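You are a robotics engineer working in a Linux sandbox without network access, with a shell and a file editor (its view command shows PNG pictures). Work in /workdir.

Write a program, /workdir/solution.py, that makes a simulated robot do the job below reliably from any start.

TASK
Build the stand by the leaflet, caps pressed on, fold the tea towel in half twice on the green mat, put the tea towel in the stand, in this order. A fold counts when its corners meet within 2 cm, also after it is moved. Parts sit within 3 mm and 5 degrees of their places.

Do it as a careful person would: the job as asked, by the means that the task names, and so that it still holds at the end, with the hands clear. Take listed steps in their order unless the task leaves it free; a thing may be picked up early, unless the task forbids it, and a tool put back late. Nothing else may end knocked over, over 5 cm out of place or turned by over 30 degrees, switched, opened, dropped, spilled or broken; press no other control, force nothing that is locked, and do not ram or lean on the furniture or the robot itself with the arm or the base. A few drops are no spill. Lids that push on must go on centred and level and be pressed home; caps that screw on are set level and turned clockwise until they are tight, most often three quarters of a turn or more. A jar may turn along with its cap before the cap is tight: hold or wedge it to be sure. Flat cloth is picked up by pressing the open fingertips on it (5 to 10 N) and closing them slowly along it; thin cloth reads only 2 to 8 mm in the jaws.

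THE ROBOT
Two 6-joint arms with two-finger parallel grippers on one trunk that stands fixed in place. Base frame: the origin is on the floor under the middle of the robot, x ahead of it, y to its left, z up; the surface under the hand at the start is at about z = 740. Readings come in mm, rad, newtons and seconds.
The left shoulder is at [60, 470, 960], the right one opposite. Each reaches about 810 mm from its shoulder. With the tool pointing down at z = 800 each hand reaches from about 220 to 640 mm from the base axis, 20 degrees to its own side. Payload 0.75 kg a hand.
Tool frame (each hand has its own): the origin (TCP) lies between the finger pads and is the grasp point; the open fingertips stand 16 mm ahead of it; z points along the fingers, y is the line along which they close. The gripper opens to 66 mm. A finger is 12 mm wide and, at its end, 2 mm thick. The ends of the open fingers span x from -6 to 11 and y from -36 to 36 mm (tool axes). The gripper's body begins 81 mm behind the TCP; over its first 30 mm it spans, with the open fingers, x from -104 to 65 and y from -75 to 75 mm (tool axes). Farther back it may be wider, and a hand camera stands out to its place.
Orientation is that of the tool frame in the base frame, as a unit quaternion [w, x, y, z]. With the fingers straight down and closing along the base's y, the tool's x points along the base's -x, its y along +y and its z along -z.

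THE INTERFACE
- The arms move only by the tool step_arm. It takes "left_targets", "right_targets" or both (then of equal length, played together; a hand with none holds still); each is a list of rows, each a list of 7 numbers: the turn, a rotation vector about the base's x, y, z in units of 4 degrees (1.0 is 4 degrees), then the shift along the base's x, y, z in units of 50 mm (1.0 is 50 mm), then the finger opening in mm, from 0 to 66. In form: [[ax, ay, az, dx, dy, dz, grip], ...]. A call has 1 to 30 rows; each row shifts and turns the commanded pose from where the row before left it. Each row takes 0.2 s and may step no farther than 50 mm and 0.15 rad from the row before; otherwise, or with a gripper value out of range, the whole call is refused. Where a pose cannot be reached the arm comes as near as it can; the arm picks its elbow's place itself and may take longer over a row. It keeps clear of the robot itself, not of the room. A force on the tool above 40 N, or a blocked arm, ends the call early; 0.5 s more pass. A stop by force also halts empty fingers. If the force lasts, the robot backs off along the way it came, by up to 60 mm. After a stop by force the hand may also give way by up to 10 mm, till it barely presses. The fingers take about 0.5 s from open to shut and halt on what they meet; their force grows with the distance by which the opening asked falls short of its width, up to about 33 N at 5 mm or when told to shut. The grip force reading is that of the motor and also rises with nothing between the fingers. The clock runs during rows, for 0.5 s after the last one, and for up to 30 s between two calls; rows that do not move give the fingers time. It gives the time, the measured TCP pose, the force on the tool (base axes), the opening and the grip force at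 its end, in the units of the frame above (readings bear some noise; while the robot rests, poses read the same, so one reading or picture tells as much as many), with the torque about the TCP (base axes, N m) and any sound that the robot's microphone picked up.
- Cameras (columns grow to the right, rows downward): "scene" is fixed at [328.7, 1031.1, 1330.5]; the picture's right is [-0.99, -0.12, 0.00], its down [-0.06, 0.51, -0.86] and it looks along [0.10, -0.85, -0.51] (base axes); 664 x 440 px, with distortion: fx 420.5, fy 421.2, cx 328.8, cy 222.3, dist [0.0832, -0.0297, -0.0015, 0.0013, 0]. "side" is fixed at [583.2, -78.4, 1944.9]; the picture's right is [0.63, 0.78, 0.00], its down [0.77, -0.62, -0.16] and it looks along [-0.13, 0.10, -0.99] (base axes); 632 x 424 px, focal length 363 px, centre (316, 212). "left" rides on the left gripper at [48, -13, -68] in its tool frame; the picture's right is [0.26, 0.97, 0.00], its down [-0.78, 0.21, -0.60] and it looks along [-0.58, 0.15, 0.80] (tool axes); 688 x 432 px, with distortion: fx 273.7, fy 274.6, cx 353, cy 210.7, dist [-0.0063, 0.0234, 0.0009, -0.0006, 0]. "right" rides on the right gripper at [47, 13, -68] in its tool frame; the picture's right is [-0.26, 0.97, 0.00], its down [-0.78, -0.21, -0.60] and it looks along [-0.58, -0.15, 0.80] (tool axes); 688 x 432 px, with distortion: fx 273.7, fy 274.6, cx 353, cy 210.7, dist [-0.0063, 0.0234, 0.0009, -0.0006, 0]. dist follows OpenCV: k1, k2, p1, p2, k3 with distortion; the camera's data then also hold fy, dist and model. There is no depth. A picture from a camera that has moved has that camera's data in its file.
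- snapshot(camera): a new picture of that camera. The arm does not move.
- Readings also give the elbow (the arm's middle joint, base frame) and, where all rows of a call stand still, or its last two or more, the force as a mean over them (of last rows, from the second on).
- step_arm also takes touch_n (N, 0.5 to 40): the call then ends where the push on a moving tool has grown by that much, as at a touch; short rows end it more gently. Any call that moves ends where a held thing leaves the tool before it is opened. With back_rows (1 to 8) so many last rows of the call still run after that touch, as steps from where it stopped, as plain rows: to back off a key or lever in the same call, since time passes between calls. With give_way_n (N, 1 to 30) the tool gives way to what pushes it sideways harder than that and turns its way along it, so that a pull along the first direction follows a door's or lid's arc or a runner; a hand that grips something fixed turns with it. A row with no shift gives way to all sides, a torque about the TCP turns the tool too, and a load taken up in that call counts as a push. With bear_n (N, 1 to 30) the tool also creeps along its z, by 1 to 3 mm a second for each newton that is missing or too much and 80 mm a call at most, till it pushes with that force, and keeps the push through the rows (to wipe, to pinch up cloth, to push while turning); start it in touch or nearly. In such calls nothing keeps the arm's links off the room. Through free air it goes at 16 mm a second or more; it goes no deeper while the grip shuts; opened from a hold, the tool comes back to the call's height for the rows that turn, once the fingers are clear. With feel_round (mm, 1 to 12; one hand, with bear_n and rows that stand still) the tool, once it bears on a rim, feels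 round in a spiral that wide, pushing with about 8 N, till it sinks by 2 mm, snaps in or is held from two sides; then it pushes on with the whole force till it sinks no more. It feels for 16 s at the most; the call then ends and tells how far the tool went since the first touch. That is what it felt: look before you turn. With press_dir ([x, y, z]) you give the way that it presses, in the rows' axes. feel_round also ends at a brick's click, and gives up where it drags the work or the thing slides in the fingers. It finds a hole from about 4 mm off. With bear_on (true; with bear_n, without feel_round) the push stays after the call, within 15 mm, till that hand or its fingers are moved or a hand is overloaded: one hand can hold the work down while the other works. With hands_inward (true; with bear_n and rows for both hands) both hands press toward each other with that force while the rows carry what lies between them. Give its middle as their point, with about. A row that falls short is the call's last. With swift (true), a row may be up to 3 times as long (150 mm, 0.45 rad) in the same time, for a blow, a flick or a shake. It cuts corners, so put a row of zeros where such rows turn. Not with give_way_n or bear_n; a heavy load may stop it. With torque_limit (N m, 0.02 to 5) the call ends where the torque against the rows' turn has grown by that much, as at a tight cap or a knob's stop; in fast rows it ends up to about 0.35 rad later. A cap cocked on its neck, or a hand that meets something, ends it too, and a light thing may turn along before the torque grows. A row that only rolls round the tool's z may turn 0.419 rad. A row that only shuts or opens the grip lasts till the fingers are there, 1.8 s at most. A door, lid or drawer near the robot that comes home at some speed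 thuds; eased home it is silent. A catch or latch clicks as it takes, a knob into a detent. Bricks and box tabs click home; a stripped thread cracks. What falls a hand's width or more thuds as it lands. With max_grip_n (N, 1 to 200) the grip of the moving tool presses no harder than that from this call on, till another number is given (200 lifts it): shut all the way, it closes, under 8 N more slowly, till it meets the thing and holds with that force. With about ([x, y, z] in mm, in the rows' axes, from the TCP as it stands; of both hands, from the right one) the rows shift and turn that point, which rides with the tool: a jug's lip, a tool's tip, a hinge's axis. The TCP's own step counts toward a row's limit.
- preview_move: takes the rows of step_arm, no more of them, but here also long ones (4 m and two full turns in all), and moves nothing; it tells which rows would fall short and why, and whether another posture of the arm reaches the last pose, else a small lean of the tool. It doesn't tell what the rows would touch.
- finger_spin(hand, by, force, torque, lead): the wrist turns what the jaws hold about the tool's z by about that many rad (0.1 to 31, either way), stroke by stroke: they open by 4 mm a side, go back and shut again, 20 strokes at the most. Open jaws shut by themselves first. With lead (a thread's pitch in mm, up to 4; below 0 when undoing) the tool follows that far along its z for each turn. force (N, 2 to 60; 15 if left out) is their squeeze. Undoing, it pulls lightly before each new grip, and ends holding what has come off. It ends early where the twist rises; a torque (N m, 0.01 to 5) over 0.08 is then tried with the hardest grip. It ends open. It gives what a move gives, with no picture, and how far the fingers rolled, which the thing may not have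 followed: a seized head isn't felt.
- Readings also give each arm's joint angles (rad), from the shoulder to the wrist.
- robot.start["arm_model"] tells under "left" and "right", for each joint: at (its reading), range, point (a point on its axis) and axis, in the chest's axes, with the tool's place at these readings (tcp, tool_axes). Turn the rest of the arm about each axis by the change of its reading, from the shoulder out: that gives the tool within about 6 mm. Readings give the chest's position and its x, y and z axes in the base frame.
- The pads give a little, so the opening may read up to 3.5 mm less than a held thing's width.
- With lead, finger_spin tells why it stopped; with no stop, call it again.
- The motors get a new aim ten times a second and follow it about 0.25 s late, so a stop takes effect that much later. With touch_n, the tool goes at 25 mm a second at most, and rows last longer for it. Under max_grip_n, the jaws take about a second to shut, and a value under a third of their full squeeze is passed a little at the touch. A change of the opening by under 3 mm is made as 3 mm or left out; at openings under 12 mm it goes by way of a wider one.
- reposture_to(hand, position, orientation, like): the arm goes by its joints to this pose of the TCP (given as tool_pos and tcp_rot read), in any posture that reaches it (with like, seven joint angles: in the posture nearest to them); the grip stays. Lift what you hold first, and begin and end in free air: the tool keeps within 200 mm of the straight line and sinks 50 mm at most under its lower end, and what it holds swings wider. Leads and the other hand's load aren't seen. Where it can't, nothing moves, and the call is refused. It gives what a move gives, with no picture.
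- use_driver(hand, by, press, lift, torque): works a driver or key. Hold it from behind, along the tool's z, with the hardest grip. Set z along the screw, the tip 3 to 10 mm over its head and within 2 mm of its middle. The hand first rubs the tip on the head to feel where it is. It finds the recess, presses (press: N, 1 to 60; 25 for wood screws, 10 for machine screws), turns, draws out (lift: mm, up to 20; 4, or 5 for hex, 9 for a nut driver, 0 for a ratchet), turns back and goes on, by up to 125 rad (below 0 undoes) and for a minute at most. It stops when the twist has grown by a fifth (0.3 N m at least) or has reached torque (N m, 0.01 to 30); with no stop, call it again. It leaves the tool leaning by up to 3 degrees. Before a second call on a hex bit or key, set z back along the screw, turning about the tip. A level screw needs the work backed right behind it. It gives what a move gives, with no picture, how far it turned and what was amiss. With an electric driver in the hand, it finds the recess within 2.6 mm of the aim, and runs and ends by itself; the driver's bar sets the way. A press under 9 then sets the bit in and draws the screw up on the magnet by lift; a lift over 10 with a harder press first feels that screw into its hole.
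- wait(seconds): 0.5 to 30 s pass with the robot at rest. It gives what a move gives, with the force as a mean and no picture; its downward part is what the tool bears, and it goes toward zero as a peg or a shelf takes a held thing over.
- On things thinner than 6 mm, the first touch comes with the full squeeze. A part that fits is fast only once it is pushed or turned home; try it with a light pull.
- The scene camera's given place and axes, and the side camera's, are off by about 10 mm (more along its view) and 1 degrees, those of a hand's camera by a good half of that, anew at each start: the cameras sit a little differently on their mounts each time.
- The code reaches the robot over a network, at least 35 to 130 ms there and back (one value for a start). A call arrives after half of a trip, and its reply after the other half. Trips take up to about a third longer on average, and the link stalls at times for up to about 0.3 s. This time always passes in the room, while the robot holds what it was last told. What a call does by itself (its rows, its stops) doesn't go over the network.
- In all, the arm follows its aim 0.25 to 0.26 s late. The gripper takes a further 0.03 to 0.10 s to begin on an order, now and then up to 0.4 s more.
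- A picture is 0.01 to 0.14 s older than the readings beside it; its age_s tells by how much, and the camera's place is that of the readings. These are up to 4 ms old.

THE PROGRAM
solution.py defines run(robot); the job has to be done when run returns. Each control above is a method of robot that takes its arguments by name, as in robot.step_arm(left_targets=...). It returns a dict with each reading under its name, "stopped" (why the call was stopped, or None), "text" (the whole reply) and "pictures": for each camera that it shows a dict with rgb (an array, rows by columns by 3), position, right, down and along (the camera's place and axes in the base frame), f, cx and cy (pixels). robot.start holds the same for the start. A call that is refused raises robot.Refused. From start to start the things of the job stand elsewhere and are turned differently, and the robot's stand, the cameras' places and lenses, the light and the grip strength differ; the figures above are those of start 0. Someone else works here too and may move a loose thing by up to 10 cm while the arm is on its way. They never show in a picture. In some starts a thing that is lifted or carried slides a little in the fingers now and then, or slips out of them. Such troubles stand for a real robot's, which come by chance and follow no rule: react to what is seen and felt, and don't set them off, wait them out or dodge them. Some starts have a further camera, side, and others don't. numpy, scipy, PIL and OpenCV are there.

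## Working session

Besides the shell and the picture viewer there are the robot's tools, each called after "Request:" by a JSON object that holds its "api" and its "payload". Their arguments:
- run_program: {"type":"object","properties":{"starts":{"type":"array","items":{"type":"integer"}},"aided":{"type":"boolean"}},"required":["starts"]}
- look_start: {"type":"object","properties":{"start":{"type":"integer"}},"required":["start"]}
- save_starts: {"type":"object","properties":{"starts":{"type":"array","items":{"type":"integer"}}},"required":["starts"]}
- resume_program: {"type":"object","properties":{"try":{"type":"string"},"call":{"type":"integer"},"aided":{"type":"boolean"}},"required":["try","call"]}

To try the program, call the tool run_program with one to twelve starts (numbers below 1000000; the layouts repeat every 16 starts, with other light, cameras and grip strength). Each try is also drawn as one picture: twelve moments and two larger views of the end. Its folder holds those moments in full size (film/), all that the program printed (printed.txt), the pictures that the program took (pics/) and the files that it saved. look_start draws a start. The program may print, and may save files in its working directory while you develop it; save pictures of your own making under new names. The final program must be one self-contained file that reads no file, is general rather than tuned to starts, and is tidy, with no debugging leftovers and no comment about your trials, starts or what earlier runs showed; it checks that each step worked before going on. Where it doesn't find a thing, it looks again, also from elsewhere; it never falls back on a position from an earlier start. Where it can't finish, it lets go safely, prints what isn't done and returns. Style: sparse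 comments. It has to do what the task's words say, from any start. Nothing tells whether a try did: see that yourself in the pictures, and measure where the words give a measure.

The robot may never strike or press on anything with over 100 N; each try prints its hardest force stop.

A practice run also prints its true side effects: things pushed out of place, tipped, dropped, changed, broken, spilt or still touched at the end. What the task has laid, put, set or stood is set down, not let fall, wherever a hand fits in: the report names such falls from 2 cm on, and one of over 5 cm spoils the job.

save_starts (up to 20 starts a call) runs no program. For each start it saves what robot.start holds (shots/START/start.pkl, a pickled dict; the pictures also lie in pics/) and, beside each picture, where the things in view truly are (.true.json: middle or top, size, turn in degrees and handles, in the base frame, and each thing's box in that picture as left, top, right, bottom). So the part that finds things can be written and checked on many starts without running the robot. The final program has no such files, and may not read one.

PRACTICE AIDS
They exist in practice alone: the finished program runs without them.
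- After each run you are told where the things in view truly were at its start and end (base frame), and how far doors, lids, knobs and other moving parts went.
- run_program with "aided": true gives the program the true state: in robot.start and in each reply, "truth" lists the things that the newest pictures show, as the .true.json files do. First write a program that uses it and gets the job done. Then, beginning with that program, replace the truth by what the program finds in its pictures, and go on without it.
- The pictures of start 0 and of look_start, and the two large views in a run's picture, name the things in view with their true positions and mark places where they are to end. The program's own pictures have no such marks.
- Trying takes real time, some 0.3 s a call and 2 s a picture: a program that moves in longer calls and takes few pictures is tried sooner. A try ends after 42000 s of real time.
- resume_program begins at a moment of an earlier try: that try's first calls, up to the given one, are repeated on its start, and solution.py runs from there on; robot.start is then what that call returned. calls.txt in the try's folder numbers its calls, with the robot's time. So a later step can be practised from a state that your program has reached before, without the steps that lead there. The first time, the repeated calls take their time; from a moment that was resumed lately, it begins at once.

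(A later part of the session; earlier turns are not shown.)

Request:
{"api": "resume_program", "payload": {"try": "042_start12", "call": 138, "aided": true}}

```text
start 12: the program ran to its end; ended at 282 s after 61 calls; force stops 0; side effects: none; picture: runs/043_start12/film.png
truly, at the start (base frame, mm): stand middle [481.0, -457.0, 779.0], turned -79.0 degrees; long slat middle [315.0, 302.0, 745.0], turned 96.0 degrees; long slat middle [391.0, 348.0, 754.0], turned -82.0 degrees; long slat middle [434.0, 354.0, 754.0], turned -82.0 degrees; long slat middle [476.0, 360.0, 754.0], turned -82.0 degrees; short slat middle [513.0, 406.0, 754.0], turned -82.0 degrees; short slat middle [555.0, 412.0, 754.0], turned -82.0 degrees; short slat middle [597.0, 418.0, 754.0], turned -82.0 degrees; short slat middle [680.0, 393.0, 751.0], turned -69.0 degrees; price board middle [481.0, -457.0, 778.0], turned -79.0 degrees; dowel cap middle [575.0, 238.0, 758.0], turned -51.0 degrees; dowel cap middle [651.0, 239.0, 758.0], turned 46.0 degrees; tea towel middle [481.0, -37.0, 741.0], its own corners [[408.0, 201.0, 757.0], [288.0, -178.0, 741.0], [550.0, -270.0, 741.0], [668.0, 111.0, 741.0]], 100% lying open; green mat top [485.0, -70.0, 740.0], turned -90.0 degrees; stand top [481.0, -457.0, 752.0], turned -79.0 degrees; slat board middle [497.0, 363.0, 744.0], turned -82.0 degrees
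truly, at the end (base frame, mm): stand middle [481.0, -457.0, 779.0], turned -79.0 degrees; long slat middle [315.0, 302.0, 745.0], turned 96.0 degrees; long slat middle [391.0, 348.0, 754.0], turned -82.0 degrees; long slat middle [434.0, 354.0, 754.0], turned -82.0 degrees; long slat middle [476.0, 360.0, 754.0], turned -82.0 degrees; short slat middle [513.0, 406.0, 754.0], turned -82.0 degrees; short slat middle [555.0, 412.0, 754.0], turned -82.0 degrees; short slat middle [597.0, 418.0, 754.0], turned -82.0 degrees; short slat middle [680.0, 393.0, 751.0], turned -69.0 degrees; price board middle [515.0, -642.0, 766.0], turned -169.0 degrees; dowel cap middle [575.0, 238.0, 758.0], turned -51.0 degrees; dowel cap middle [651.0, 239.0, 758.0], turned 46.0 degrees; tea towel middle [404.0, -58.0, 742.0], its own corners [[439.0, 157.0, 741.0], [473.0, -240.0, 741.0], [485.0, -254.0, 741.0], [471.0, 136.0, 741.0]], 57% lying open; green mat top [485.0, -70.0, 740.0], turned -90.0 degrees; stand top [481.0, -457.0, 752.0], turned -79.0 degrees; slat board middle [497.0, 363.0, 744.0], turned -82.0 degrees
```

```bash
cd /workdir && grep "RUB\|MOVED\|Error\|File" runs/043_start12/log.txt | cut -c1-200; cd dev; python3 - <<'E'
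from lib import *
S=[s for s in shots('042_start12') if s.tag in('edge','low','back')]+[s for s in shots('042_start6') if s.tag in('edge',)]
grid([s.rgb[:340] for s in S],cols=2,labels=[s.tag+s.arm.name for s in S],scale=0.8)
E
```

```text
RUB [-15   0   0] 2 0 moved [-8.6   1.66 -0.08] z 742.26 742.17 [-5.6  4.3  5.8] [ 6.1 -3.2  4.5]
   MOVED LL LR UR UL [-10.   1.   1.   2.   1.   3. -10.   2.] [741. 741. 741. 741.]
RUB [15  0  0] 2 0 moved [11.06 -2.95 -0.07] z 742.54 742.47 [0.2 1.4 4.6] [-5.8  3.2  3.8]
   MOVED LL LR UR UL [13. -3.  0. -1.  0.  0. 12. -6.] [741. 741. 741. 741.]
RUB [-15   0   0] 0 40 moved [-10.44   3.12  -0.42] z 742.98 742.56 [-2.5  3.2  3.3] [ 5.3 -3.7  3.3]
   MOVED LL LR UR UL [-11.   4.   0.   1.   0.   0. -11.   6.] [741. 741. 741. 741.]
RUB [15  0  0] 0 40 moved [ 9.71 -0.49 -0.11] z 743.07 742.96 [-1.7  2.1  3.3] [-5.   3.5  3.4]
   MOVED LL LR UR UL [10.  0.  0.  0.  0.  0.  9. -1.] [741. 741. 741. 741.]
RUB [-15   0   0] 5 40 moved [-7.48  2.24  0.43] z 742.37 742.8 [-2.4  3.6  7.8] [ 6.6 -2.9  6.3]
   MOVED LL LR UR UL [-10.   3.   1.   3.   1.   3.  -9.   4.] [741. 741. 741. 741.]
RUB [15  0  0] 5 40 moved [ 8.06 -2.67 -0.01] z 742.68 742.68 [-0.5  1.6  5.5] [-7.4  3.3  9.5]
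   MOVED LL LR UR UL [ 8. -2.  0.  0.  0.  0.  8. -3.] [741. 741. 741. 741.]
RUB [-15   0   0] 2 66 moved [-11.24   3.41  -0.6 ] z 743.18 742.58 [-0.1 -0.7  4. ] [ 6.  -3.1  5. ]
   MOVED LL LR UR UL [-14.   4.   1.   2.   1.   3. -14.   6.] [741. 741. 741. 741.]
RUB [15  0  0] 2 66 moved [10.36 -2.3  -0.21] z 742.75 742.54 [-3.6  1.6  4.3] [-4.4  3.   6. ]
   MOVED LL LR UR UL [12. -2.  0.  0.  0.  0. 11. -4.] [741. 741. 741. 741.]
```

View /workdir/view/a.png

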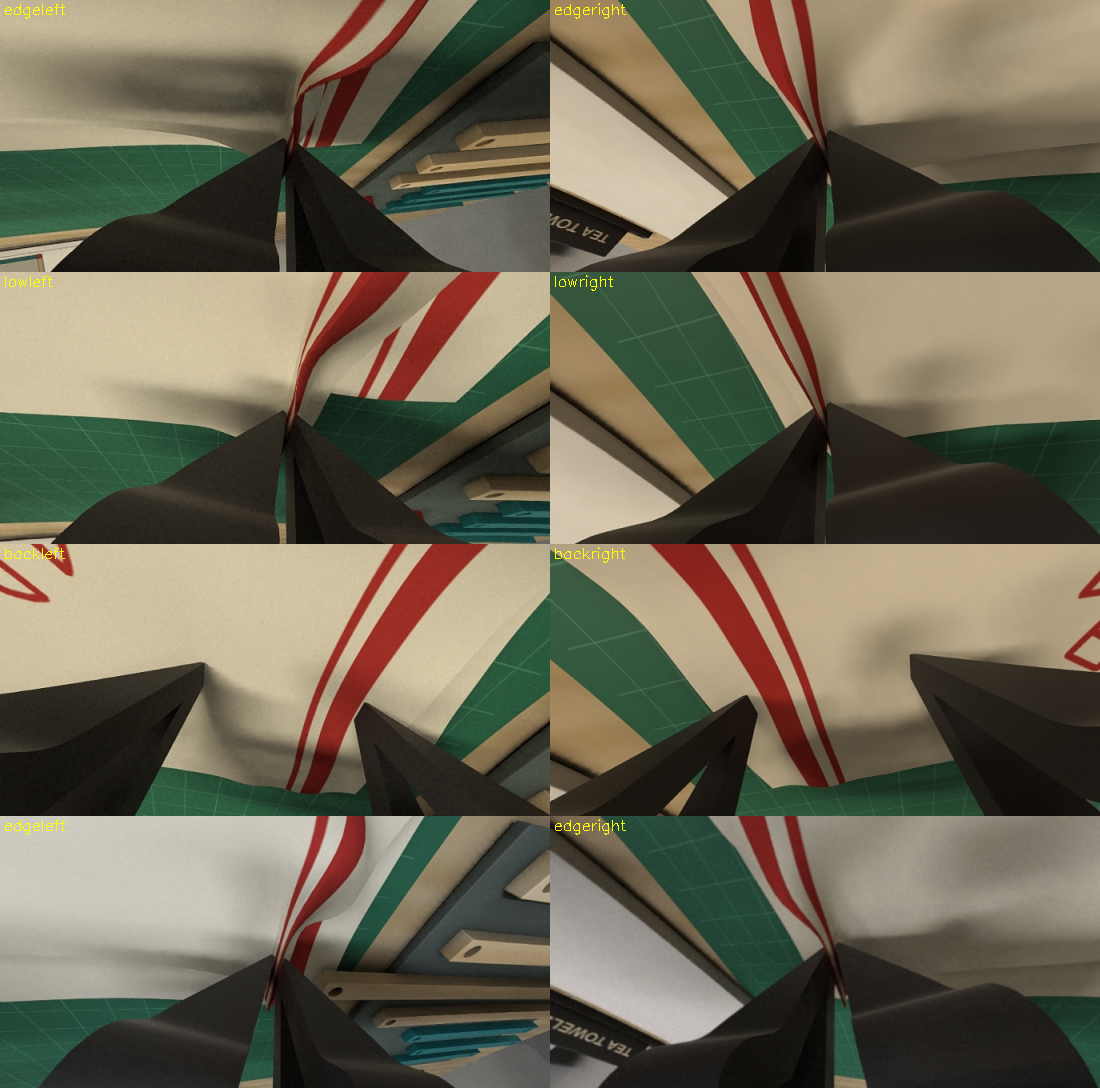

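```bash
cd /workdir/dev && python3 - <<'E'
from lib import *
S=[s for s in shots('042_start12') if s.tag=='edge']
for s in S:
    sd=s.arm.side
    for p,roll,h in ((0,0,30),(15,0,30),(25,0,30),(35,0,30),(25,15,30),(35,15,30),(35,0,50),(25,0,50)):
        T=over(s.arm,[400,sd*300,741+h],0,rad(p),sd*rad(roll))
        out=[]
        for b in (35,58,80,-60,-100):
            a=np.arange(-20,200,2.); pts=np.c_[400+a,np.full(len(a),sd*(300+b)),np.full(len(a),741)]
            v=lookup(s.clear,s.project(apply(s.tool@inverse(T),pts)),cv2.INTER_NEAREST)
            k=np.flatnonzero(v); out.append((int(a[k[0]]),int(a[k[np.r_[np.diff(k)>1,True]][0]])) if len(k) else None)
        print(s.arm.name,p,roll,h,out)
for r in ('042_start12','042_start6'):
    A=shots(r); mat=find_mat([s for s in A if s.tag=='cal'])
    for s in A:
        if s.tag in('corner','overcorner','oncorner'):
            tip=apply(s.tool,[0,0,16])
            g=c if s.tag!='corner' else frame(s.on_plane([[353,70]],741)[0]+[25,s.arm.side*25,0])
            c,sh=ClothView([s],mat).corner(g,s.arm.side,50,45)
            print(r,s.arm.name,s.tag,xyy(c),sh,'tip in corner',apply(inverse(c),tip))
S=[s for r in ('042_start12','042_start6') for s in shots(r) if s.tag=='oncorner']
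grid([s.rgb[:340] for s in S],cols=2,labels=[s.tag+s.arm.name for s in S],scale=0.8)
E
```

```text
left 0 0 30 [(-20, 16), (-20, 28), (-20, 38), (-20, 62), (-20, 68)]
left 15 0 30 [(-20, 38), (-20, 50), (-20, 64), (-20, 96), (-8, 116)]
left 25 0 30 [(-20, 50), (-20, 66), (-20, 80), (-16, 128), (-2, 178)]
left 35 0 30 [(-20, 68), (-20, 88), (-20, 108), (-14, 188), (2, 198)]
left 25 15 30 [(-20, 54), (-20, 74), (-20, 94), (-20, 112), (12, 104)]
left 35 15 30 [(-20, 74), (-20, 102), (-20, 130), (-20, 160), (12, 198)]
left 35 0 50 [(-20, 100), (-20, 120), (-20, 138), (0, 198), (16, 198)]
left 25 0 50 [(-20, 72), (-20, 88), (-20, 102), (-8, 160), (6, 198)]
right 0 0 30 [(-20, 12), (-20, 22), (-20, 30), (-20, 46), (-20, 50)]
right 15 0 30 [(-20, 32), (-20, 42), (-20, 52), (-18, 80), (-6, 86)]
right 25 0 30 [(-20, 42), (-20, 54), (-20, 66), (-14, 106), (0, 122)]
right 35 0 30 [(-20, 58), (-20, 72), (-20, 86), (-10, 146), (6, 198)]
right 25 15 30 [(-20, 46), (-20, 64), (-20, 80), (-18, 82), (18, 68)]
right 35 15 30 [(-20, 64), (-20, 86), (-20, 108), (-18, 122), (16, 110)]
right 35 0 50 [(-20, 86), (-20, 100), (-20, 116), (4, 186), (18, 198)]
right 25 0 50 [(-20, 62), (-20, 74), (-20, 84), (-4, 132), (8, 164)]
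042_start12 left corner [519.7  122.87 741.     8.  ] 0.96281093 tip in corner [-12.98 -20.88 116.33]
042_start12 left overcorner [517.7  124.87 741.    10.  ] 0.652484 tip in corner [-15.86 -40.25  12.16]
042_start12 left oncorner [521.7  122.87 741.    10.  ] 0.56531304 tip in corner [-17.18 -37.84   3.74]
042_start12 right corner [ 540.95 -272.53  741.      0.  ] 0.98629147 tip in corner [-25.85  15.74 118.25]
042_start12 right overcorner [ 542.95 -271.53  741.      0.  ] 0.6875902 tip in corner [-20.42  36.44   8.04]
042_start12 right oncorner [ 542.95 -271.53  741.      0.  ] 0.6515151 tip in corner [-20.39  36.33  -1.6 ]
042_start6 left corner [520.23 201.91 741.     0.  ] 0.978355 tip in corner [-12.79 -26.89 114.82]
042_start6 left overcorner [521.23 201.91 741.     0.  ] 0.6948052 tip in corner [-18.69 -37.31   9.77]
042_start6 left oncorner [521.23 200.91 741.     0.  ] 0.66089463 tip in corner [-16.2  -37.6    0.53]
042_start6 right corner [ 473.19 -188.55  741.    -10.  ] 0.9520653 tip in corner [-29.23  12.13 118.07]
042_start6 right overcorner [ 473.19 -189.55  741.    -10.  ] 0.67291564 tip in corner [-18.92  37.06   8.04]
042_start6 right oncorner [ 474.19 -188.55  741.    -10.  ] 0.6496094 tip in corner [-18.46  36.77   0.33]
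```

```bash
cd /workdir && python3 - <<'E'
s=open('src/h_towel.py').read()
a=s.index("    def even_out"); b=s.index("    def measure_end")
s=s[:a]+s[b:]
s=s.replace("""        return max(self.mat[1, 3], apply(self.stand, STAND_BOX[0])[:, 1].max() + 225, -90)""",
"""        return max(self.mat[1, 3] + np.clip(-self.mat[1, 3], -30, 30), apply(self.stand, STAND_BOX[0])[:, 1].max() + 230)""")
s=s.replace("""max(385, self.mat[0, 3] - 85)), self.lane(), CLOTH], rz(-rad(0.08) * self.lane()))""","""max(390, self.mat[0, 3] - 70)), self.lane(), CLOTH])""")
s=s.replace("(a, b + 5 * unit(b - a))","(a, b)").replace("self.drag({arm: (a, b) for arm, (a, b) in pulls.items()}, 0, 5)","self.drag(pulls, 0, 5)")
s=s.replace("        self.shoot(arm, 'overcorner')  #dev\n","").replace("        self.shoot(arm, 'oncorner')  #dev\n","")
s=s.replace("edge = frame([self.mat[0, 3] - 12, self.lane(), CLOTH])","edge = frame([self.mat[0, 3] - 12, self.lane() - 10, CLOTH])")
a=s.index("        self.move_together(both((-75, 70, 8"); b=s.index("        for arm in self.arms: self.shoot(arm, 'low')")
s=s[:a]+"""        edge = shifted(edge, [-8, 12, 0])
        for stops, reach in ((((-80, 80, 25, 0), (-58, 48, 35, 0)), 45), (((-22, 30, 22, P['roll']),), 12)):
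            self.move_together(both(*stops), speed=80)
            corners, shares = self.far_corners(edge, 45, reach, 'edge')
            corners = np.where(shares[:, None] > 0.4, corners, apply(edge, [[0, TOWEL[1], 0], [0, -TOWEL[1], 0]]))
            edge = frame(corners.mean(0), rz(bearing(corners[0] - corners[1]) - np.pi / 2))
        self.move_together(both((2, 22, 0, P['roll']), (1, 8, 0, P['roll'] / 2)), speed=60)
"""+s[b:]
s=s.replace("both((4, -2, 0, 0))","both((1, -2, 0, 0))")
s=s.replace("leaned(arm, raised(arm.goal, 70))] for arm in self.arms}, speed=80)\n        peek(self, 'laid1')","leaned(arm, raised(arm.goal, 130))] for arm in self.arms}, speed=80)\n        peek(self, 'laid1')")
open('src/h_towel.py','w').write(s)
E
cat > dev/e26.py <<'E'
def run(robot):
    try:
        job = Folder(robot)
        job.prepare()
        job.park_board(job.survey_stand())
        job.rest(job.right)
        edge = job.fold_lengthwise()
        for arm in job.arms:
            job.look(arm, apply(edge, [-40, arm.side * 170, 0]), 0, 260, 13, 12, 'strip')
            job.rest(arm)
        say('FOLD1 done', job.calls); keep('edge', edge)
    except Exception:
        say(traceback.format_exc())
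E
python3 dev/build.py dev/devtools.py dev/e26.py
```

```text
(no output)
```

Request:
{"api": "run_program", "payload": {"starts": [12,5,0,9], "aided": true}}

```text
start 12: the program ran to its end; ended at 225 s after 144 calls; force stops 0; side effects: none; picture: runs/044_start12/film.png
truly, at the start (base frame, mm): stand middle [481.0, -457.0, 779.0], turned -79.0 degrees; long slat middle [315.0, 302.0, 745.0], turned 96.0 degrees; long slat middle [391.0, 348.0, 754.0], turned -82.0 degrees; long slat middle [434.0, 354.0, 754.0], turned -82.0 degrees; long slat middle [476.0, 360.0, 754.0], turned -82.0 degrees; short slat middle [513.0, 406.0, 754.0], turned -82.0 degrees; short slat middle [555.0, 412.0, 754.0], turned -82.0 degrees; short slat middle [597.0, 418.0, 754.0], turned -82.0 degrees; short slat middle [680.0, 393.0, 751.0], turned -69.0 degrees; price board middle [481.0, -457.0, 778.0], turned -79.0 degrees; dowel cap middle [575.0, 238.0, 758.0], turned -51.0 degrees; dowel cap middle [651.0, 239.0, 758.0], turned 46.0 degrees; tea towel middle [481.0, -37.0, 741.0], its own corners [[408.0, 201.0, 757.0], [288.0, -178.0, 741.0], [550.0, -270.0, 741.0], [668.0, 111.0, 741.0]], 100% lying open; green mat top [485.0, -70.0, 740.0], turned -90.0 degrees; stand top [481.0, -457.0, 752.0], turned -79.0 degrees; slat board middle [497.0, 363.0, 744.0], turned -82.0 degrees
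truly, at the end (base frame, mm): stand middle [481.0, -457.0, 779.0], turned -79.0 degrees; long slat middle [315.0, 302.0, 745.0], turned 96.0 degrees; long slat middle [391.0, 348.0, 754.0], turned -82.0 degrees; long slat middle [434.0, 354.0, 754.0], turned -82.0 degrees; long slat middle [476.0, 360.0, 754.0], turned -82.0 degrees; short slat middle [513.0, 406.0, 754.0], turned -82.0 degrees; short slat middle [555.0, 412.0, 754.0], turned -82.0 degrees; short slat middle [597.0, 418.0, 754.0], turned -82.0 degrees; short slat middle [680.0, 393.0, 751.0], turned -69.0 degrees; price board middle [514.0, -644.0, 766.0], turned -169.0 degrees; dowel cap middle [575.0, 238.0, 758.0], turned -51.0 degrees; dowel cap middle [651.0, 239.0, 758.0], turned 46.0 degrees; tea towel middle [393.0, -21.0, 743.0], its own corners [[446.0, 184.0, 743.0], [456.0, -215.0, 741.0], [460.0, -214.0, 742.0], [451.0, 179.0, 743.0]], 50% lying open; green mat top [485.0, -70.0, 740.0], turned -90.0 degrees; stand top [481.0, -457.0, 752.0], turned -79.0 degrees; slat board middle [497.0, 363.0, 744.0], turned -82.0 degrees

start 5: the program ran to its end; ended at 225 s after 143 calls; force stops 0; side effects: none; picture: runs/044_start5/film.png
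truly, at the start (base frame, mm): stand middle [500.0, -488.0, 779.0], turned -97.0 degrees; long slat middle [338.0, 315.0, 754.0], turned -89.0 degrees; long slat middle [380.0, 316.0, 754.0], turned -89.0 degrees; long slat middle [423.0, 316.0, 754.0], turned -89.0 degrees; long slat middle [466.0, 317.0, 754.0], turned -89.0 degrees; short slat middle [508.0, 357.0, 754.0], turned -89.0 degrees; short slat middle [551.0, 358.0, 754.0], turned -89.0 degrees; short slat middle [594.0, 358.0, 754.0], turned -89.0 degrees; short slat middle [723.0, 323.0, 751.0], turned 159.0 degrees; price board middle [500.0, -488.0, 778.0], turned -97.0 degrees; dowel cap middle [534.0, 192.0, 758.0], turned -89.0 degrees; dowel cap middle [708.0, 175.0, 749.0], turned 138.0 degrees; tea towel middle [446.0, -78.0, 741.0], its own corners [[371.0, 160.0, 753.0], [257.0, -220.0, 727.0], [515.0, -311.0, 741.0], [633.0, 72.0, 741.0]], 100% lying open; green mat top [485.0, -120.0, 740.0], turned -90.0 degrees; stand top [500.0, -488.0, 752.0], turned -97.0 degrees; slat board middle [488.0, 317.0, 744.0], turned -89.0 degrees
truly, at the end (base frame, mm): stand middle [500.0, -488.0, 779.0], turned -97.0 degrees; long slat middle [338.0, 315.0, 754.0], turned -89.0 degrees; long slat middle [380.0, 316.0, 754.0], turned -89.0 degrees; long slat middle [423.0, 316.0, 754.0], turned -89.0 degrees; long slat middle [466.0, 317.0, 754.0], turned -89.0 degrees; short slat middle [508.0, 357.0, 754.0], turned -89.0 degrees; short slat middle [551.0, 358.0, 754.0], turned -89.0 degrees; short slat middle [594.0, 358.0, 754.0], turned -89.0 degrees; short slat middle [723.0, 323.0, 751.0], turned 159.0 degrees; price board middle [475.0, -678.0, 766.0], turned 172.0 degrees; dowel cap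 middle [534.0, 192.0, 758.0], turned -89.0 degrees; dowel cap middle [708.0, 175.0, 749.0], turned 138.0 degrees; tea towel middle [404.0, -70.0, 743.0], its own corners [[483.0, 133.0, 741.0], [460.0, -267.0, 741.0], [450.0, -271.0, 742.0], [477.0, 122.0, 743.0]], 51% lying open; green mat top [485.0, -120.0, 740.0], turned -90.0 degrees; stand top [500.0, -488.0, 752.0], turned -97.0 degrees; slat board middle [488.0, 317.0, 744.0], turned -89.0 degrees

start 0: the program ran to its end; ended at 230 s after 149 calls; force stops 0; side effects: none; picture: runs/044_start0/film.png
truly, at the start (base frame, mm): stand middle [499.0, -344.0, 779.0], turned -98.0 degrees; long slat middle [328.0, 432.0, 754.0], turned -87.0 degrees; long slat middle [371.0, 435.0, 754.0], turned -87.0 degrees; long slat middle [414.0, 437.0, 754.0], turned -87.0 degrees; long slat middle [457.0, 440.0, 754.0], turned -87.0 degrees; short slat middle [497.0, 482.0, 754.0], turned -87.0 degrees; short slat middle [540.0, 484.0, 754.0], turned -87.0 degrees; short slat middle [583.0, 486.0, 754.0], turned -87.0 degrees; short slat middle [628.0, 520.0, 754.0], turned 86.0 degrees; price board middle [499.0, -344.0, 778.0], turned -98.0 degrees; dowel cap middle [514.0, 295.0, 758.0], turned -160.0 degrees; dowel cap middle [628.0, 310.0, 758.0], turned -46.0 degrees; tea towel middle [433.0, 32.0, 741.0], its own corners [[327.0, 261.0, 741.0], [262.0, -134.0, 733.0], [532.0, -190.0, 741.0], [599.0, 205.0, 741.0]], 100% lying open; green mat top [485.0, 30.0, 740.0], turned -90.0 degrees; stand top [499.0, -344.0, 752.0], turned -98.0 degrees
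truly, at the end (base frame, mm): stand middle [499.0, -344.0, 779.0], turned -98.0 degrees; long slat middle [328.0, 432.0, 754.0], turned -87.0 degrees; long slat middle [371.0, 435.0, 754.0], turned -87.0 degrees; long slat middle [414.0, 437.0, 754.0], turned -87.0 degrees; long slat middle [457.0, 440.0, 754.0], turned -87.0 degrees; short slat middle [497.0, 482.0, 754.0], turned -87.0 degrees; short slat middle [540.0, 484.0, 754.0], turned -87.0 degrees; short slat middle [583.0, 486.0, 754.0], turned -87.0 degrees; short slat middle [628.0, 520.0, 754.0], turned 86.0 degrees; price board middle [471.0, -531.0, 766.0], turned 173.0 degrees; dowel cap middle [514.0, 295.0, 758.0], turned -160.0 degrees; dowel cap middle [628.0, 310.0, 758.0], turned -46.0 degrees; tea towel middle [395.0, 23.0, 742.0], its own corners [[468.0, 225.0, 741.0], [466.0, -175.0, 741.0], [463.0, -171.0, 743.0], [435.0, 223.0, 743.0]], 53% lying open; green mat top [485.0, 30.0, 740.0], turned -90.0 degrees; slat board middle [478.0, 441.0, 744.0], turned -87.0 degrees

start 9: the program ran to its end; ended at 220 s after 143 calls; force stops 0; side effects: none; picture: runs/044_start9/film.png
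truly, at the start (base frame, mm): stand middle [501.0, -383.0, 779.0], turned -77.0 degrees; long slat middle [338.0, 394.0, 754.0], turned -93.0 degrees; long slat middle [381.0, 392.0, 754.0], turned -93.0 degrees; long slat middle [423.0, 390.0, 754.0], turned -93.0 degrees; long slat middle [466.0, 388.0, 754.0], turned -93.0 degrees; short slat middle [511.0, 426.0, 754.0], turned -93.0 degrees; short slat middle [754.0, 363.0, 745.0], turned 103.0 degrees; short slat middle [596.0, 421.0, 754.0], turned -93.0 degrees; short slat middle [639.0, 419.0, 754.0], turned -93.0 degrees; price board middle [501.0, -383.0, 778.0], turned -77.0 degrees; dowel cap middle [548.0, 357.0, 758.0], turned 177.0 degrees; dowel cap middle [642.0, 241.0, 758.0], turned -170.0 degrees; tea towel middle [525.0, -4.0, 741.0], its own corners [[364.0, 190.0, 741.0], [401.0, -208.0, 741.0], [677.0, -194.0, 741.0], [640.0, 206.0, 741.0]], 100% lying open; green mat top [485.0, -20.0, 740.0], turned -90.0 degrees; stand top [501.0, -383.0, 752.0], turned -77.0 degrees; slat board middle [488.0, 387.0, 744.0], turned -93.0 degrees
truly, at the end (base frame, mm): stand middle [501.0, -383.0, 779.0], turned -77.0 degrees; long slat middle [338.0, 394.0, 754.0], turned -93.0 degrees; long slat middle [381.0, 392.0, 754.0], turned -93.0 degrees; long slat middle [423.0, 390.0, 754.0], turned -93.0 degrees; long slat middle [466.0, 388.0, 754.0], turned -93.0 degrees; short slat middle [511.0, 426.0, 754.0], turned -93.0 degrees; short slat middle [754.0, 363.0, 745.0], turned 103.0 degrees; short slat middle [596.0, 421.0, 754.0], turned -93.0 degrees; short slat middle [639.0, 419.0, 754.0], turned -93.0 degrees; price board middle [543.0, -572.0, 766.0], turned -168.0 degrees; dowel cap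 middle [548.0, 357.0, 758.0], turned 177.0 degrees; dowel cap middle [642.0, 241.0, 758.0], turned -170.0 degrees; tea towel middle [397.0, 11.0, 742.0], its own corners [[469.0, 213.0, 741.0], [462.0, -187.0, 741.0], [464.0, -182.0, 742.0], [445.0, 212.0, 742.0]], 53% lying open; green mat top [485.0, -20.0, 740.0], turned -90.0 degrees; stand top [501.0, -383.0, 752.0], turned -77.0 degrees; slat board middle [488.0, 387.0, 744.0], turned -93.0 degrees
```

```bash
cd /workdir && for r in runs/044_*; do echo == $r; grep -v "shot\|settle\|^cal\|BAR\|board\|TAKE" $r/log.txt | grep -v "PEEK.*\(towel\|edge\|hang\)" | sed 's/ top \[.*//' | cut -c1-210; done
```

```text
== runs/044_start0
TOWEL [435.  30. 741.] -12.0 0.88 home [414.    18.61 741.  ]
TOWEL [411.  18. 741.] -2.0 0.87 home [411.    18.61 741.  ]
CORNER left [545.89 213.99 741.  ] 6.0 0.96
PINCH left 0.0 2.5 [-6.8  7.4  8.6] [5.65 6.11 5.74]
CORNER right [ 549.93 -175.76  741.  ] 0.0 0.96
PINCH right 7.5 2.2 [-3.9 -5.   8.3] [ 8.45 -6.1   5.53]
span 301.11 2.5 2.2
FAR edge [ 452.    223.61  460.   -172.39] [0.58 0.64] lower [-16.    -5.39  -6.    -1.39]
FAR edge [ 435.96  221.57  467.04 -173.35] [0.6  0.63] lower [-34.04  -7.43   1.04  -3.35]
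released [451.5   24.11] 4.5 [ -1.34 -10.94   3.34] [-5.52 14.48  3.45]
PEEK 143 laid1 [[468,225,741],[466,-175,741],[463,-171,743],[435,223,743]] gaps [-33,-2,2] [-3,4,2]
FOLD1 done 149
== runs/044_start12
TOWEL [477. -45. 741.] -20.0 0.86 home [410. -46. 741.]
TOWEL [417. -48. 741.] -6.0 0.88 home [410. -46. 741.]
CORNER left [555.14 145.27 741.  ] 4.0 0.95
PINCH left 20.0 3.6 [-5.4  7.1  8.4] [8.75 6.67 8.04]
CORNER right [ 545.33 -248.54  741.  ] -6.0 0.97
PINCH right 0.0 2.9 [-5.8 -6.   6.6] [ 3.85 -8.84  3.91]
span 301.33 2.3 2.9
FAR edge [ 444.  171.  458. -229.] [0.7  0.65] lower [ 7.  2. -5. -6.]
FAR edge [ 449.    179.88  453.   -224.88] [0.66 0.67] lower [10.    4.88 -7.   -4.88]
released [451.  -22.5] 0.56 [ -3.08 -15.01   4.82] [-3.94 10.42  1.95]
PEEK 138 laid1 [[446,184,743],[456,-215,741],[460,-214,742],[451,179,743]] gaps [5,-5,0] [4,1,1]
FOLD1 done 144
== runs/044_start5
TOWEL [444. -72. 741.] -18.0 0.88 home [414. -86. 741.]
TOWEL [417. -87. 741.] -4.0 0.88 home [414. -86. 741.]
CORNER left [555.61 108.75 741.  ] 4.0 0.95
PINCH left 40.0 2.4 [-3.8  7.4  8.9] [6.61 4.7  8.06]
CORNER right [ 546.71 -287.28  741.  ] -4.0 0.97
PINCH right 0.0 8.6 [-5.4 -6.1  9.7] [ 6.26 -8.08  6.52]
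span 299.55 2.4 2.4
FAR edge [ 462.  126.  457. -275.] [0.84 0.64] lower [-4.  6. -8.  4.]
FAR edge [ 465.99  132.48  445.01 -268.48] [0.76 0.6 ] lower [ -5.01   6.48 -16.99   5.52]
released [455.5 -68. ] -3.0 [ -5.02 -13.46   5.06] [-0.24 13.53  4.02]
PEEK 137 laid1 [[483,133,741],[460,-267,741],[450,-271,742],[477,122,743]] gaps [-6,-11,2] [-10,-4,1]
FOLD1 done 143
== runs/044_start9
TOWEL [519.  -9. 741.] 2.0 0.8 home [410.   0. 741.]
TOWEL [417.  -3. 741.] 0.0 0.88 home [410.   0. 741.]
CORNER left [540. 204. 741.] 8.0 0.96
PINCH left 0.0 2.7 [-6.2  7.9  9.8] [7.87 6.35 7.61]
CORNER right [ 565. -190.  741.] 0.0 1.0
PINCH right 7.5 2.4 [-6.3 -7.6  7.8] [ 6.79 -8.66  7.94]
span 299.99 2.4 2.4
FAR edge [ 460.  208.  459. -191.] [0.67 0.72] lower [-4. -3. -4. -3.]
FAR edge [ 444.   209.5  458.  -189.5] [0.56 0.73] lower [-26.   -4.5  -3.   -4.5]
released [451.  10.] 2.01 [ -1.7  -13.06   4.9 ] [-4.51 15.13  5.67]
PEEK 137 laid1 [[469,213,741],[462,-187,741],[464,-182,742],[445,212,742]] gaps [-24,-1,1] [2,5,1]
FOLD1 done 143
```

```bash
cd /workdir/dev && python3 - <<'E'
from lib import *
ims=[];lab=[]
for r in ('044_start0','044_start9','044_start5'):
    A=shots(r); mat=find_mat([s for s in A if s.tag=='cal'])
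    for s in A:
        if s.tag=='edge':
            tip=apply(s.tool,[0,0,16]); ch=Chart(tip[:2]+[-30,-110],tip[:2]+[130,110],0.7)
            im=lookup(s.rgb*s.clear[...,None],ch.pixels(s,741)); m=ClothView([s],mat).merits(ch)
            im[m==0]=(im[m==0]*0.5+[0,0,60]).astype(np.uint8)
            ims.append(np.ascontiguousarray(im.transpose(1,0,2)[::-1,::-1])); lab.append(r[4:]+s.arm.name)
grid(ims,cols=4,labels=lab)
E
```

```text
(no output)
```

View /workdir/view/a.png

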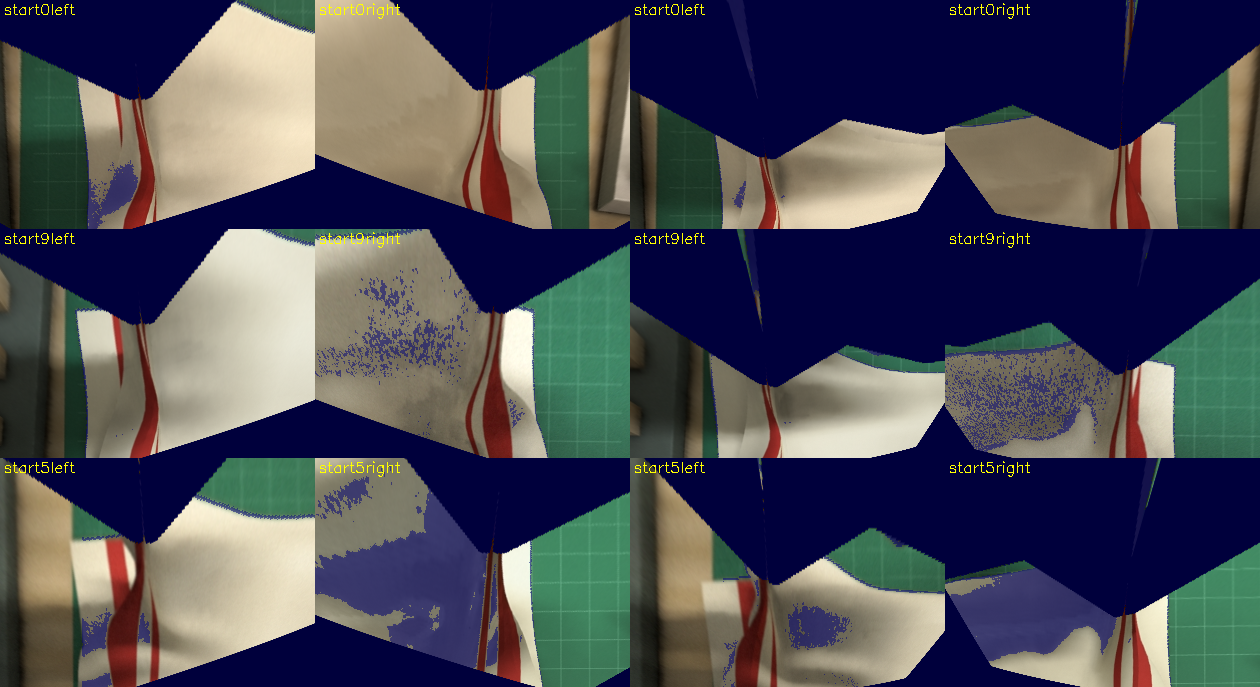

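```bash
cd /workdir && python3 - <<'E'
s=open('src/e_find.py').read()
a=s.index("def best_outline"); b=s.index("def find_holes")
s=s[:a]+'''def best_rectangle(chart, merits, half_x, half_y, band, step):
    """The level pose (height zero) of the rectangle with the most merit just inside it and the least just outside.

    Also gives the share of its outline that the merits bear out.
    """
    reach = int((np.hypot(half_x, half_y) + band) / chart.cell)
    x, y = np.meshgrid(*[np.arange(-reach, reach + 1) * chart.cell] * 2)
    peaks = []
    for turn in rad(np.arange(-90, 90, step)):
        c, s = np.cos(turn), np.sin(turn)
        out = np.maximum(np.abs(c * x + s * y) - half_x, np.abs(c * y - s * x) - half_y)
        mask = (-np.clip(2 * out / chart.cell, -1, 1) * (np.abs(out) < band)).astype(np.float32)
        merit = cv2.filter2D(merits.astype(np.float32), -1, mask, borderType=cv2.BORDER_CONSTANT) / np.abs(mask).sum()
        peaks.append((merit.max(), turn, chart.place(np.unravel_index(merit.argmax(), merit.shape)[::-1])))
    share, turn, spot = max(peaks, key=lambda peak: peak[0])
    return frame(at_height(spot, 0), rz(turn)), share


'''+s[b:]
a=s.index("        return np.select([(colours == PALE) | (colours == RED), on_mat"); b=s.index("    def whole")
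s=s[:a]+'''        cloth = np.isin(colours, (PALE, RED)) | on_mat & np.isin(colours, (WOOD, DARK))
        return np.select([cloth, colours == UNSEEN], [1, 0], -1).astype(np.float32)

'''+s[b:]
a=s.index("    def edges(self, guess, outside")
s=s[:a]+'''    def corner(self, guess, side, legs, reach, turns=12):
        """The corner near guess, where the edge that x points out of meets the one on the given side, and how clear it is.

        legs are the lengths of the two edges to go by.
        """
        size = max(legs) + 1.5 * reach + 10
        chart, peaks = Chart(guess[:2, 3] - size, guess[:2, 3] + size, 1.0), []
        merits = self.merits(chart)
        x, y = np.meshgrid(*[np.arange(-leg - reach - 6, reach + 7) for leg in legs[::-1]], indexing='ij')
        spots, near = np.stack([x + 0.5, side * (y + 0.5), 0 * x], -1), np.maximum(np.abs(x), np.abs(y)) <= reach
        for turn in rad(np.arange(-turns, turns + 1, 1.5)):
            pose = guess @ frame(axes=rz(turn))
            seen = lookup(merits, chart.cells(apply(pose, spots - [0.5, side * 0.5, 0])), cv2.INTER_NEAREST)
            shares = []
            for axis, leg in enumerate(legs):
                steps = np.mean([(np.roll(seen, k, axis) > 0) & (np.roll(seen, -1 - k, axis) < 0) for k in range(5)], axis=0)
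                total = np.cumsum(steps, 1 - axis)
                shares.append((total - np.roll(total, leg, 1 - axis)) / leg)
            merit = np.sqrt(np.maximum(shares[0] * shares[1], 0)) * near
            peaks.append((merit.max(), pose @ frame(spots.reshape(-1, 3)[merit.argmax()])))
        share, pose = max(peaks, key=lambda peak: peak[0])
        return pose, share
'''
open('src/e_find.py','w').write(s)
E
cd dev && cat > t27.py <<'E'
from lib import *
import time
for r in sys.argv[1:]:
    A=shots(r); mat=find_mat([s for s in A if s.tag=='cal'])
    P=[e for e in open(rundir(r)+'/log.txt') if e.startswith('PEEK')]
    import json,re
    T={int(l.split()[1]):np.array(json.loads(re.search(r'\[\[.*?\]\]',l).group(0))) for l in P}
    for s in A:
        sd=s.arm.side
        if s.tag in('corner','edge'):
            k=min(T,key=lambda n:abs(n-s.n-1.4)+(1000*(n>s.n) if s.tag=='corner' else 0)); c=T[k][{'corner':{1:3,-1:2},'edge':{1:0,-1:1}}[s.tag][sd]]
            t=time.time(); p,sh=ClothView([s],mat).corner(frame(at_height(c+[9,-7,0],741)),sd,*(((50,50),40,12) if s.tag=='corner' else ((16,30),30,6)))
            print(r[4:],s.tag,s.arm.name,(p[:2,3]-c[:2]).round(),round(deg(bearing(p[:,0]))),round(float(sh),2),round(time.time()-t,2))
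E
python3 t27.py 044_start0 044_start9 044_start5 044_start12
```

```text
start0 corner left [ 3. -2.] 6 0.93 0.03
start0 corner right [8. 5.] -2 0.95 0.03
start0 edge left [-10.  -4.] 4 0.17 0.01
start0 edge right [ 3. -3.] -4 0.53 0.02
start0 edge left [-20.  -4.] 3 0.13 0.01
start0 edge right [ 2. -2.] 0 0.71 0.02
start9 corner left [-3. -2.] 9 0.91 0.03
start9 corner right [2. 4.] 0 0.97 0.03
start9 edge left [-1. -3.] 3 0.81 0.02
start9 edge right [-2. -5.] -3 0.68 0.01
start9 edge left [-11.  -4.] 2 0.24 0.01
start9 edge right [-2. -6.] -3 0.93 0.02
start5 corner left [-3.  9.] 6 0.89 0.03
start5 corner right [ 7. 13.] -6 0.91 0.03
start5 edge left [-2.  4.] 0 0.86 0.01
start5 edge right [-10.   4.] -2 0.25 0.02
start5 edge left [-5.  6.] 6 0.88 0.02
start5 edge right [-10.   4.] -4 0.26 0.01
start12 corner left [ 0. -7.] 3 0.91 0.03
start12 corner right [ 0. -1.] -6 0.91 0.03
start12 edge left [10.  1.] 4 0.78 0.02
start12 edge right [-4. -6.] 0 0.5 0.02
start12 edge left [14.  3.] 3 0.69 0.02
start12 edge right [-6. -6.] 0 0.76 0.02
```

```bash
cd /workdir && python3 - <<'E'
s=open('src/h_towel.py').read()
a=s.index("        for stops, reach in"); b=s.index("        self.move_together(both((2, 22, 0")
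s=s[:a]+"""        stops = (-80, 80, 25, 0), (-35, 44, 35, 0)
        for look in range(4):
            self.move_together(both(*stops), speed=80)
            expected = apply(edge, [[0, TOWEL[1], 0], [0, -TOWEL[1], 0]])
            corners, shares = self.far_corners(edge, (16, 30), 40, 'edge')
            corners = np.where(shares[:, None] > 0.45, corners, expected + 6 * edge[:3, 0])
            edge = frame(corners.mean(0), rz(bearing(corners[0] - corners[1]) - np.pi / 2))
            if look and shares.min() > 0.45:
                break
            stops = (-10, 28, 28, 0),
"""+s[b:]
s=s.replace("def far_corners(self, edge, leg, reach, tag)","def far_corners(self, edge, legs, reach, tag)").replace("arm.side, leg, reach)\n","arm.side, legs, reach, 6)\n")
s=s.replace(".corner(corner, arm.side, 50, 40)",".corner(corner, arm.side, (50, 50), 40)").replace("side, 100, 45)","side, (110, 70), 45)")
s=s.replace("both((2, 22, 0, P['roll']), (1, 8, 0, P['roll'] / 2))","both((0, 24, 5, P['roll']), (1, 8, 0, P['roll'] / 2))")
s=s.replace("max(390, self.mat[0, 3] - 70)","max(390, self.mat[0, 3] - 78)").replace("pulls.values()) < 28","pulls.values()) < 20")
open('src/h_towel.py','w').write(s)
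E
python3 dev/build.py dev/devtools.py dev/e26.py
```

```text
(no output)
```

Request:
{"api": "run_program", "payload": {"starts": [0,9,2,7], "aided": true}}

```text
start 0: the program ran to its end; ended at 92 s after 53 calls; force stops 0; side effects: none; picture: runs/045_start0/film.png
truly, at the start (base frame, mm): stand middle [499.0, -344.0, 779.0], turned -98.0 degrees; long slat middle [328.0, 432.0, 754.0], turned -87.0 degrees; long slat middle [371.0, 435.0, 754.0], turned -87.0 degrees; long slat middle [414.0, 437.0, 754.0], turned -87.0 degrees; long slat middle [457.0, 440.0, 754.0], turned -87.0 degrees; short slat middle [497.0, 482.0, 754.0], turned -87.0 degrees; short slat middle [540.0, 484.0, 754.0], turned -87.0 degrees; short slat middle [583.0, 486.0, 754.0], turned -87.0 degrees; short slat middle [628.0, 520.0, 754.0], turned 86.0 degrees; price board middle [499.0, -344.0, 778.0], turned -98.0 degrees; dowel cap middle [514.0, 295.0, 758.0], turned -160.0 degrees; dowel cap middle [628.0, 310.0, 758.0], turned -46.0 degrees; tea towel middle [433.0, 32.0, 741.0], its own corners [[327.0, 261.0, 741.0], [262.0, -134.0, 733.0], [532.0, -190.0, 741.0], [599.0, 205.0, 741.0]], 100% lying open; green mat top [485.0, 30.0, 740.0], turned -90.0 degrees; stand top [499.0, -344.0, 752.0], turned -98.0 degrees
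truly, at the end (base frame, mm): stand middle [499.0, -344.0, 779.0], turned -98.0 degrees; long slat middle [328.0, 432.0, 754.0], turned -87.0 degrees; long slat middle [371.0, 435.0, 754.0], turned -87.0 degrees; long slat middle [414.0, 437.0, 754.0], turned -87.0 degrees; long slat middle [457.0, 440.0, 754.0], turned -87.0 degrees; short slat middle [497.0, 482.0, 754.0], turned -87.0 degrees; short slat middle [540.0, 484.0, 754.0], turned -87.0 degrees; short slat middle [583.0, 486.0, 754.0], turned -87.0 degrees; short slat middle [628.0, 520.0, 754.0], turned 86.0 degrees; price board middle [474.0, -532.0, 766.0], turned 172.0 degrees; dowel cap middle [514.0, 295.0, 758.0], turned -160.0 degrees; dowel cap middle [628.0, 310.0, 758.0], turned -46.0 degrees; tea towel middle [433.0, 32.0, 741.0], its own corners [[327.0, 261.0, 741.0], [262.0, -134.0, 733.0], [532.0, -190.0, 741.0], [599.0, 205.0, 741.0]], 100% lying open; green mat top [485.0, 30.0, 740.0], turned -90.0 degrees; stand top [499.0, -344.0, 752.0], turned -98.0 degrees; slat board middle [478.0, 441.0, 744.0], turned -87.0 degrees

start 9: the program ran to its end; ended at 225 s after 150 calls; force stops 0; side effects: none; picture: runs/045_start9/film.png
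truly, at the start (base frame, mm): stand middle [501.0, -383.0, 779.0], turned -77.0 degrees; long slat middle [338.0, 394.0, 754.0], turned -93.0 degrees; long slat middle [381.0, 392.0, 754.0], turned -93.0 degrees; long slat middle [423.0, 390.0, 754.0], turned -93.0 degrees; long slat middle [466.0, 388.0, 754.0], turned -93.0 degrees; short slat middle [511.0, 426.0, 754.0], turned -93.0 degrees; short slat middle [754.0, 363.0, 745.0], turned 103.0 degrees; short slat middle [596.0, 421.0, 754.0], turned -93.0 degrees; short slat middle [639.0, 419.0, 754.0], turned -93.0 degrees; price board middle [501.0, -383.0, 778.0], turned -77.0 degrees; dowel cap middle [548.0, 357.0, 758.0], turned 177.0 degrees; dowel cap middle [642.0, 241.0, 758.0], turned -170.0 degrees; tea towel middle [525.0, -4.0, 741.0], its own corners [[364.0, 190.0, 741.0], [401.0, -208.0, 741.0], [677.0, -194.0, 741.0], [640.0, 206.0, 741.0]], 100% lying open; green mat top [485.0, -20.0, 740.0], turned -90.0 degrees; stand top [501.0, -383.0, 752.0], turned -77.0 degrees; slat board middle [488.0, 387.0, 744.0], turned -93.0 degrees
truly, at the end (base frame, mm): stand middle [501.0, -383.0, 779.0], turned -77.0 degrees; long slat middle [338.0, 394.0, 754.0], turned -93.0 degrees; long slat middle [381.0, 392.0, 754.0], turned -93.0 degrees; long slat middle [423.0, 390.0, 754.0], turned -93.0 degrees; long slat middle [466.0, 388.0, 754.0], turned -93.0 degrees; short slat middle [511.0, 426.0, 754.0], turned -93.0 degrees; short slat middle [754.0, 363.0, 745.0], turned 103.0 degrees; short slat middle [596.0, 421.0, 754.0], turned -93.0 degrees; short slat middle [639.0, 419.0, 754.0], turned -93.0 degrees; price board middle [543.0, -570.0, 766.0], turned -168.0 degrees; dowel cap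 middle [548.0, 357.0, 758.0], turned 177.0 degrees; dowel cap middle [642.0, 241.0, 758.0], turned -170.0 degrees; tea towel middle [410.0, 14.0, 743.0], its own corners [[483.0, 217.0, 741.0], [465.0, -183.0, 741.0], [467.0, -184.0, 743.0], [479.0, 209.0, 743.0]], 51% lying open; green mat top [485.0, -20.0, 740.0], turned -90.0 degrees; stand top [501.0, -383.0, 752.0], turned -77.0 degrees; slat board middle [488.0, 387.0, 744.0], turned -93.0 degrees

start 2: the program ran to its end; ended at 224 s after 141 calls; force stops 0; side effects: none; picture: runs/045_start2/film.png
truly, at the start (base frame, mm): stand middle [503.0, -452.0, 779.0], turned -92.0 degrees; long slat middle [317.0, 219.0, 754.0], turned 80.0 degrees; long slat middle [376.0, 346.0, 754.0], turned -91.0 degrees; long slat middle [419.0, 346.0, 754.0], turned -91.0 degrees; long slat middle [462.0, 345.0, 754.0], turned -91.0 degrees; short slat middle [505.0, 384.0, 754.0], turned -91.0 degrees; short slat middle [548.0, 384.0, 754.0], turned -91.0 degrees; short slat middle [628.0, 419.0, 754.0], turned -96.0 degrees; short slat middle [716.0, 313.0, 745.0], turned 92.0 degrees; price board middle [503.0, -452.0, 778.0], turned -92.0 degrees; dowel cap middle [547.0, 194.0, 758.0], turned 164.0 degrees; dowel cap middle [609.0, 207.0, 758.0], turned 115.0 degrees; tea towel middle [490.0, -91.0, 741.0], its own corners [[287.0, 60.0, 741.0], [418.0, -320.0, 741.0], [683.0, -240.0, 745.0], [553.0, 140.0, 741.0]], 100% lying open; green mat top [485.0, -70.0, 740.0], turned -90.0 degrees; stand top [503.0, -452.0, 752.0], turned -92.0 degrees; slat board middle [483.0, 345.0, 744.0], turned -91.0 degrees
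truly, at the end (base frame, mm): stand middle [503.0, -452.0, 779.0], turned -92.0 degrees; long slat middle [317.0, 219.0, 754.0], turned 80.0 degrees; long slat middle [376.0, 346.0, 754.0], turned -91.0 degrees; long slat middle [419.0, 346.0, 754.0], turned -91.0 degrees; long slat middle [462.0, 345.0, 754.0], turned -91.0 degrees; short slat middle [505.0, 384.0, 754.0], turned -91.0 degrees; short slat middle [548.0, 384.0, 754.0], turned -91.0 degrees; short slat middle [628.0, 419.0, 754.0], turned -96.0 degrees; short slat middle [716.0, 313.0, 745.0], turned 92.0 degrees; price board middle [494.0, -644.0, 766.0], turned 178.0 degrees; dowel cap middle [547.0, 194.0, 758.0], turned 164.0 degrees; dowel cap middle [609.0, 207.0, 758.0], turned 115.0 degrees; tea towel middle [396.0, -36.0, 743.0], its own corners [[462.0, 169.0, 741.0], [455.0, -232.0, 741.0], [459.0, -232.0, 743.0], [459.0, 162.0, 743.0]], 52% lying open; green mat top [485.0, -70.0, 740.0], turned -90.0 degrees; stand top [503.0, -452.0, 752.0], turned -92.0 degrees; slat board middle [483.0, 345.0, 744.0], turned -91.0 degrees

start 7: the program ran to its end; ended at 221 s after 144 calls; force stops 0; side effects: none; picture: runs/045_start7/film.png
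truly, at the start (base frame, mm): stand middle [449.0, -460.0, 779.0], turned -70.0 degrees; long slat middle [282.0, 308.0, 754.0], turned -89.0 degrees; long slat middle [325.0, 309.0, 754.0], turned -89.0 degrees; long slat middle [368.0, 309.0, 754.0], turned -89.0 degrees; long slat middle [411.0, 310.0, 754.0], turned -89.0 degrees; short slat middle [453.0, 350.0, 754.0], turned -89.0 degrees; short slat middle [496.0, 351.0, 754.0], turned -89.0 degrees; short slat middle [539.0, 351.0, 754.0], turned -89.0 degrees; short slat middle [745.0, 324.0, 745.0], turned -96.0 degrees; price board middle [449.0, -460.0, 778.0], turned -70.0 degrees; dowel cap middle [508.0, 181.0, 758.0], turned -2.0 degrees; dowel cap middle [688.0, 157.0, 749.0], turned 123.0 degrees; tea towel middle [411.0, -118.0, 741.0], its own corners [[320.0, 117.0, 741.0], [229.0, -273.0, 741.0], [496.0, -346.0, 741.0], [588.0, 44.0, 741.0]], 100% lying open; green mat top [435.0, -120.0, 740.0], turned -90.0 degrees; stand top [449.0, -460.0, 752.0], turned -70.0 degrees; slat board middle [432.0, 310.0, 744.0], turned -89.0 degrees
truly, at the end (base frame, mm): stand middle [449.0, -460.0, 779.0], turned -70.0 degrees; long slat middle [282.0, 308.0, 754.0], turned -89.0 degrees; long slat middle [325.0, 309.0, 754.0], turned -89.0 degrees; long slat middle [368.0, 309.0, 754.0], turned -89.0 degrees; long slat middle [411.0, 310.0, 754.0], turned -89.0 degrees; short slat middle [453.0, 350.0, 754.0], turned -89.0 degrees; short slat middle [496.0, 351.0, 754.0], turned -89.0 degrees; short slat middle [539.0, 351.0, 754.0], turned -89.0 degrees; short slat middle [745.0, 324.0, 745.0], turned -96.0 degrees; price board middle [515.0, -639.0, 766.0], turned 20.0 degrees; dowel cap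 middle [508.0, 181.0, 758.0], turned -2.0 degrees; dowel cap middle [688.0, 157.0, 749.0], turned 123.0 degrees; tea towel middle [358.0, -65.0, 743.0], its own corners [[420.0, 143.0, 741.0], [419.0, -257.0, 741.0], [423.0, -263.0, 743.0], [424.0, 131.0, 743.0]], 54% lying open; green mat top [435.0, -120.0, 740.0], turned -90.0 degrees; stand top [449.0, -460.0, 752.0], turned -70.0 degrees; slat board middle [432.0, 310.0, 744.0], turned -89.0 degrees
```

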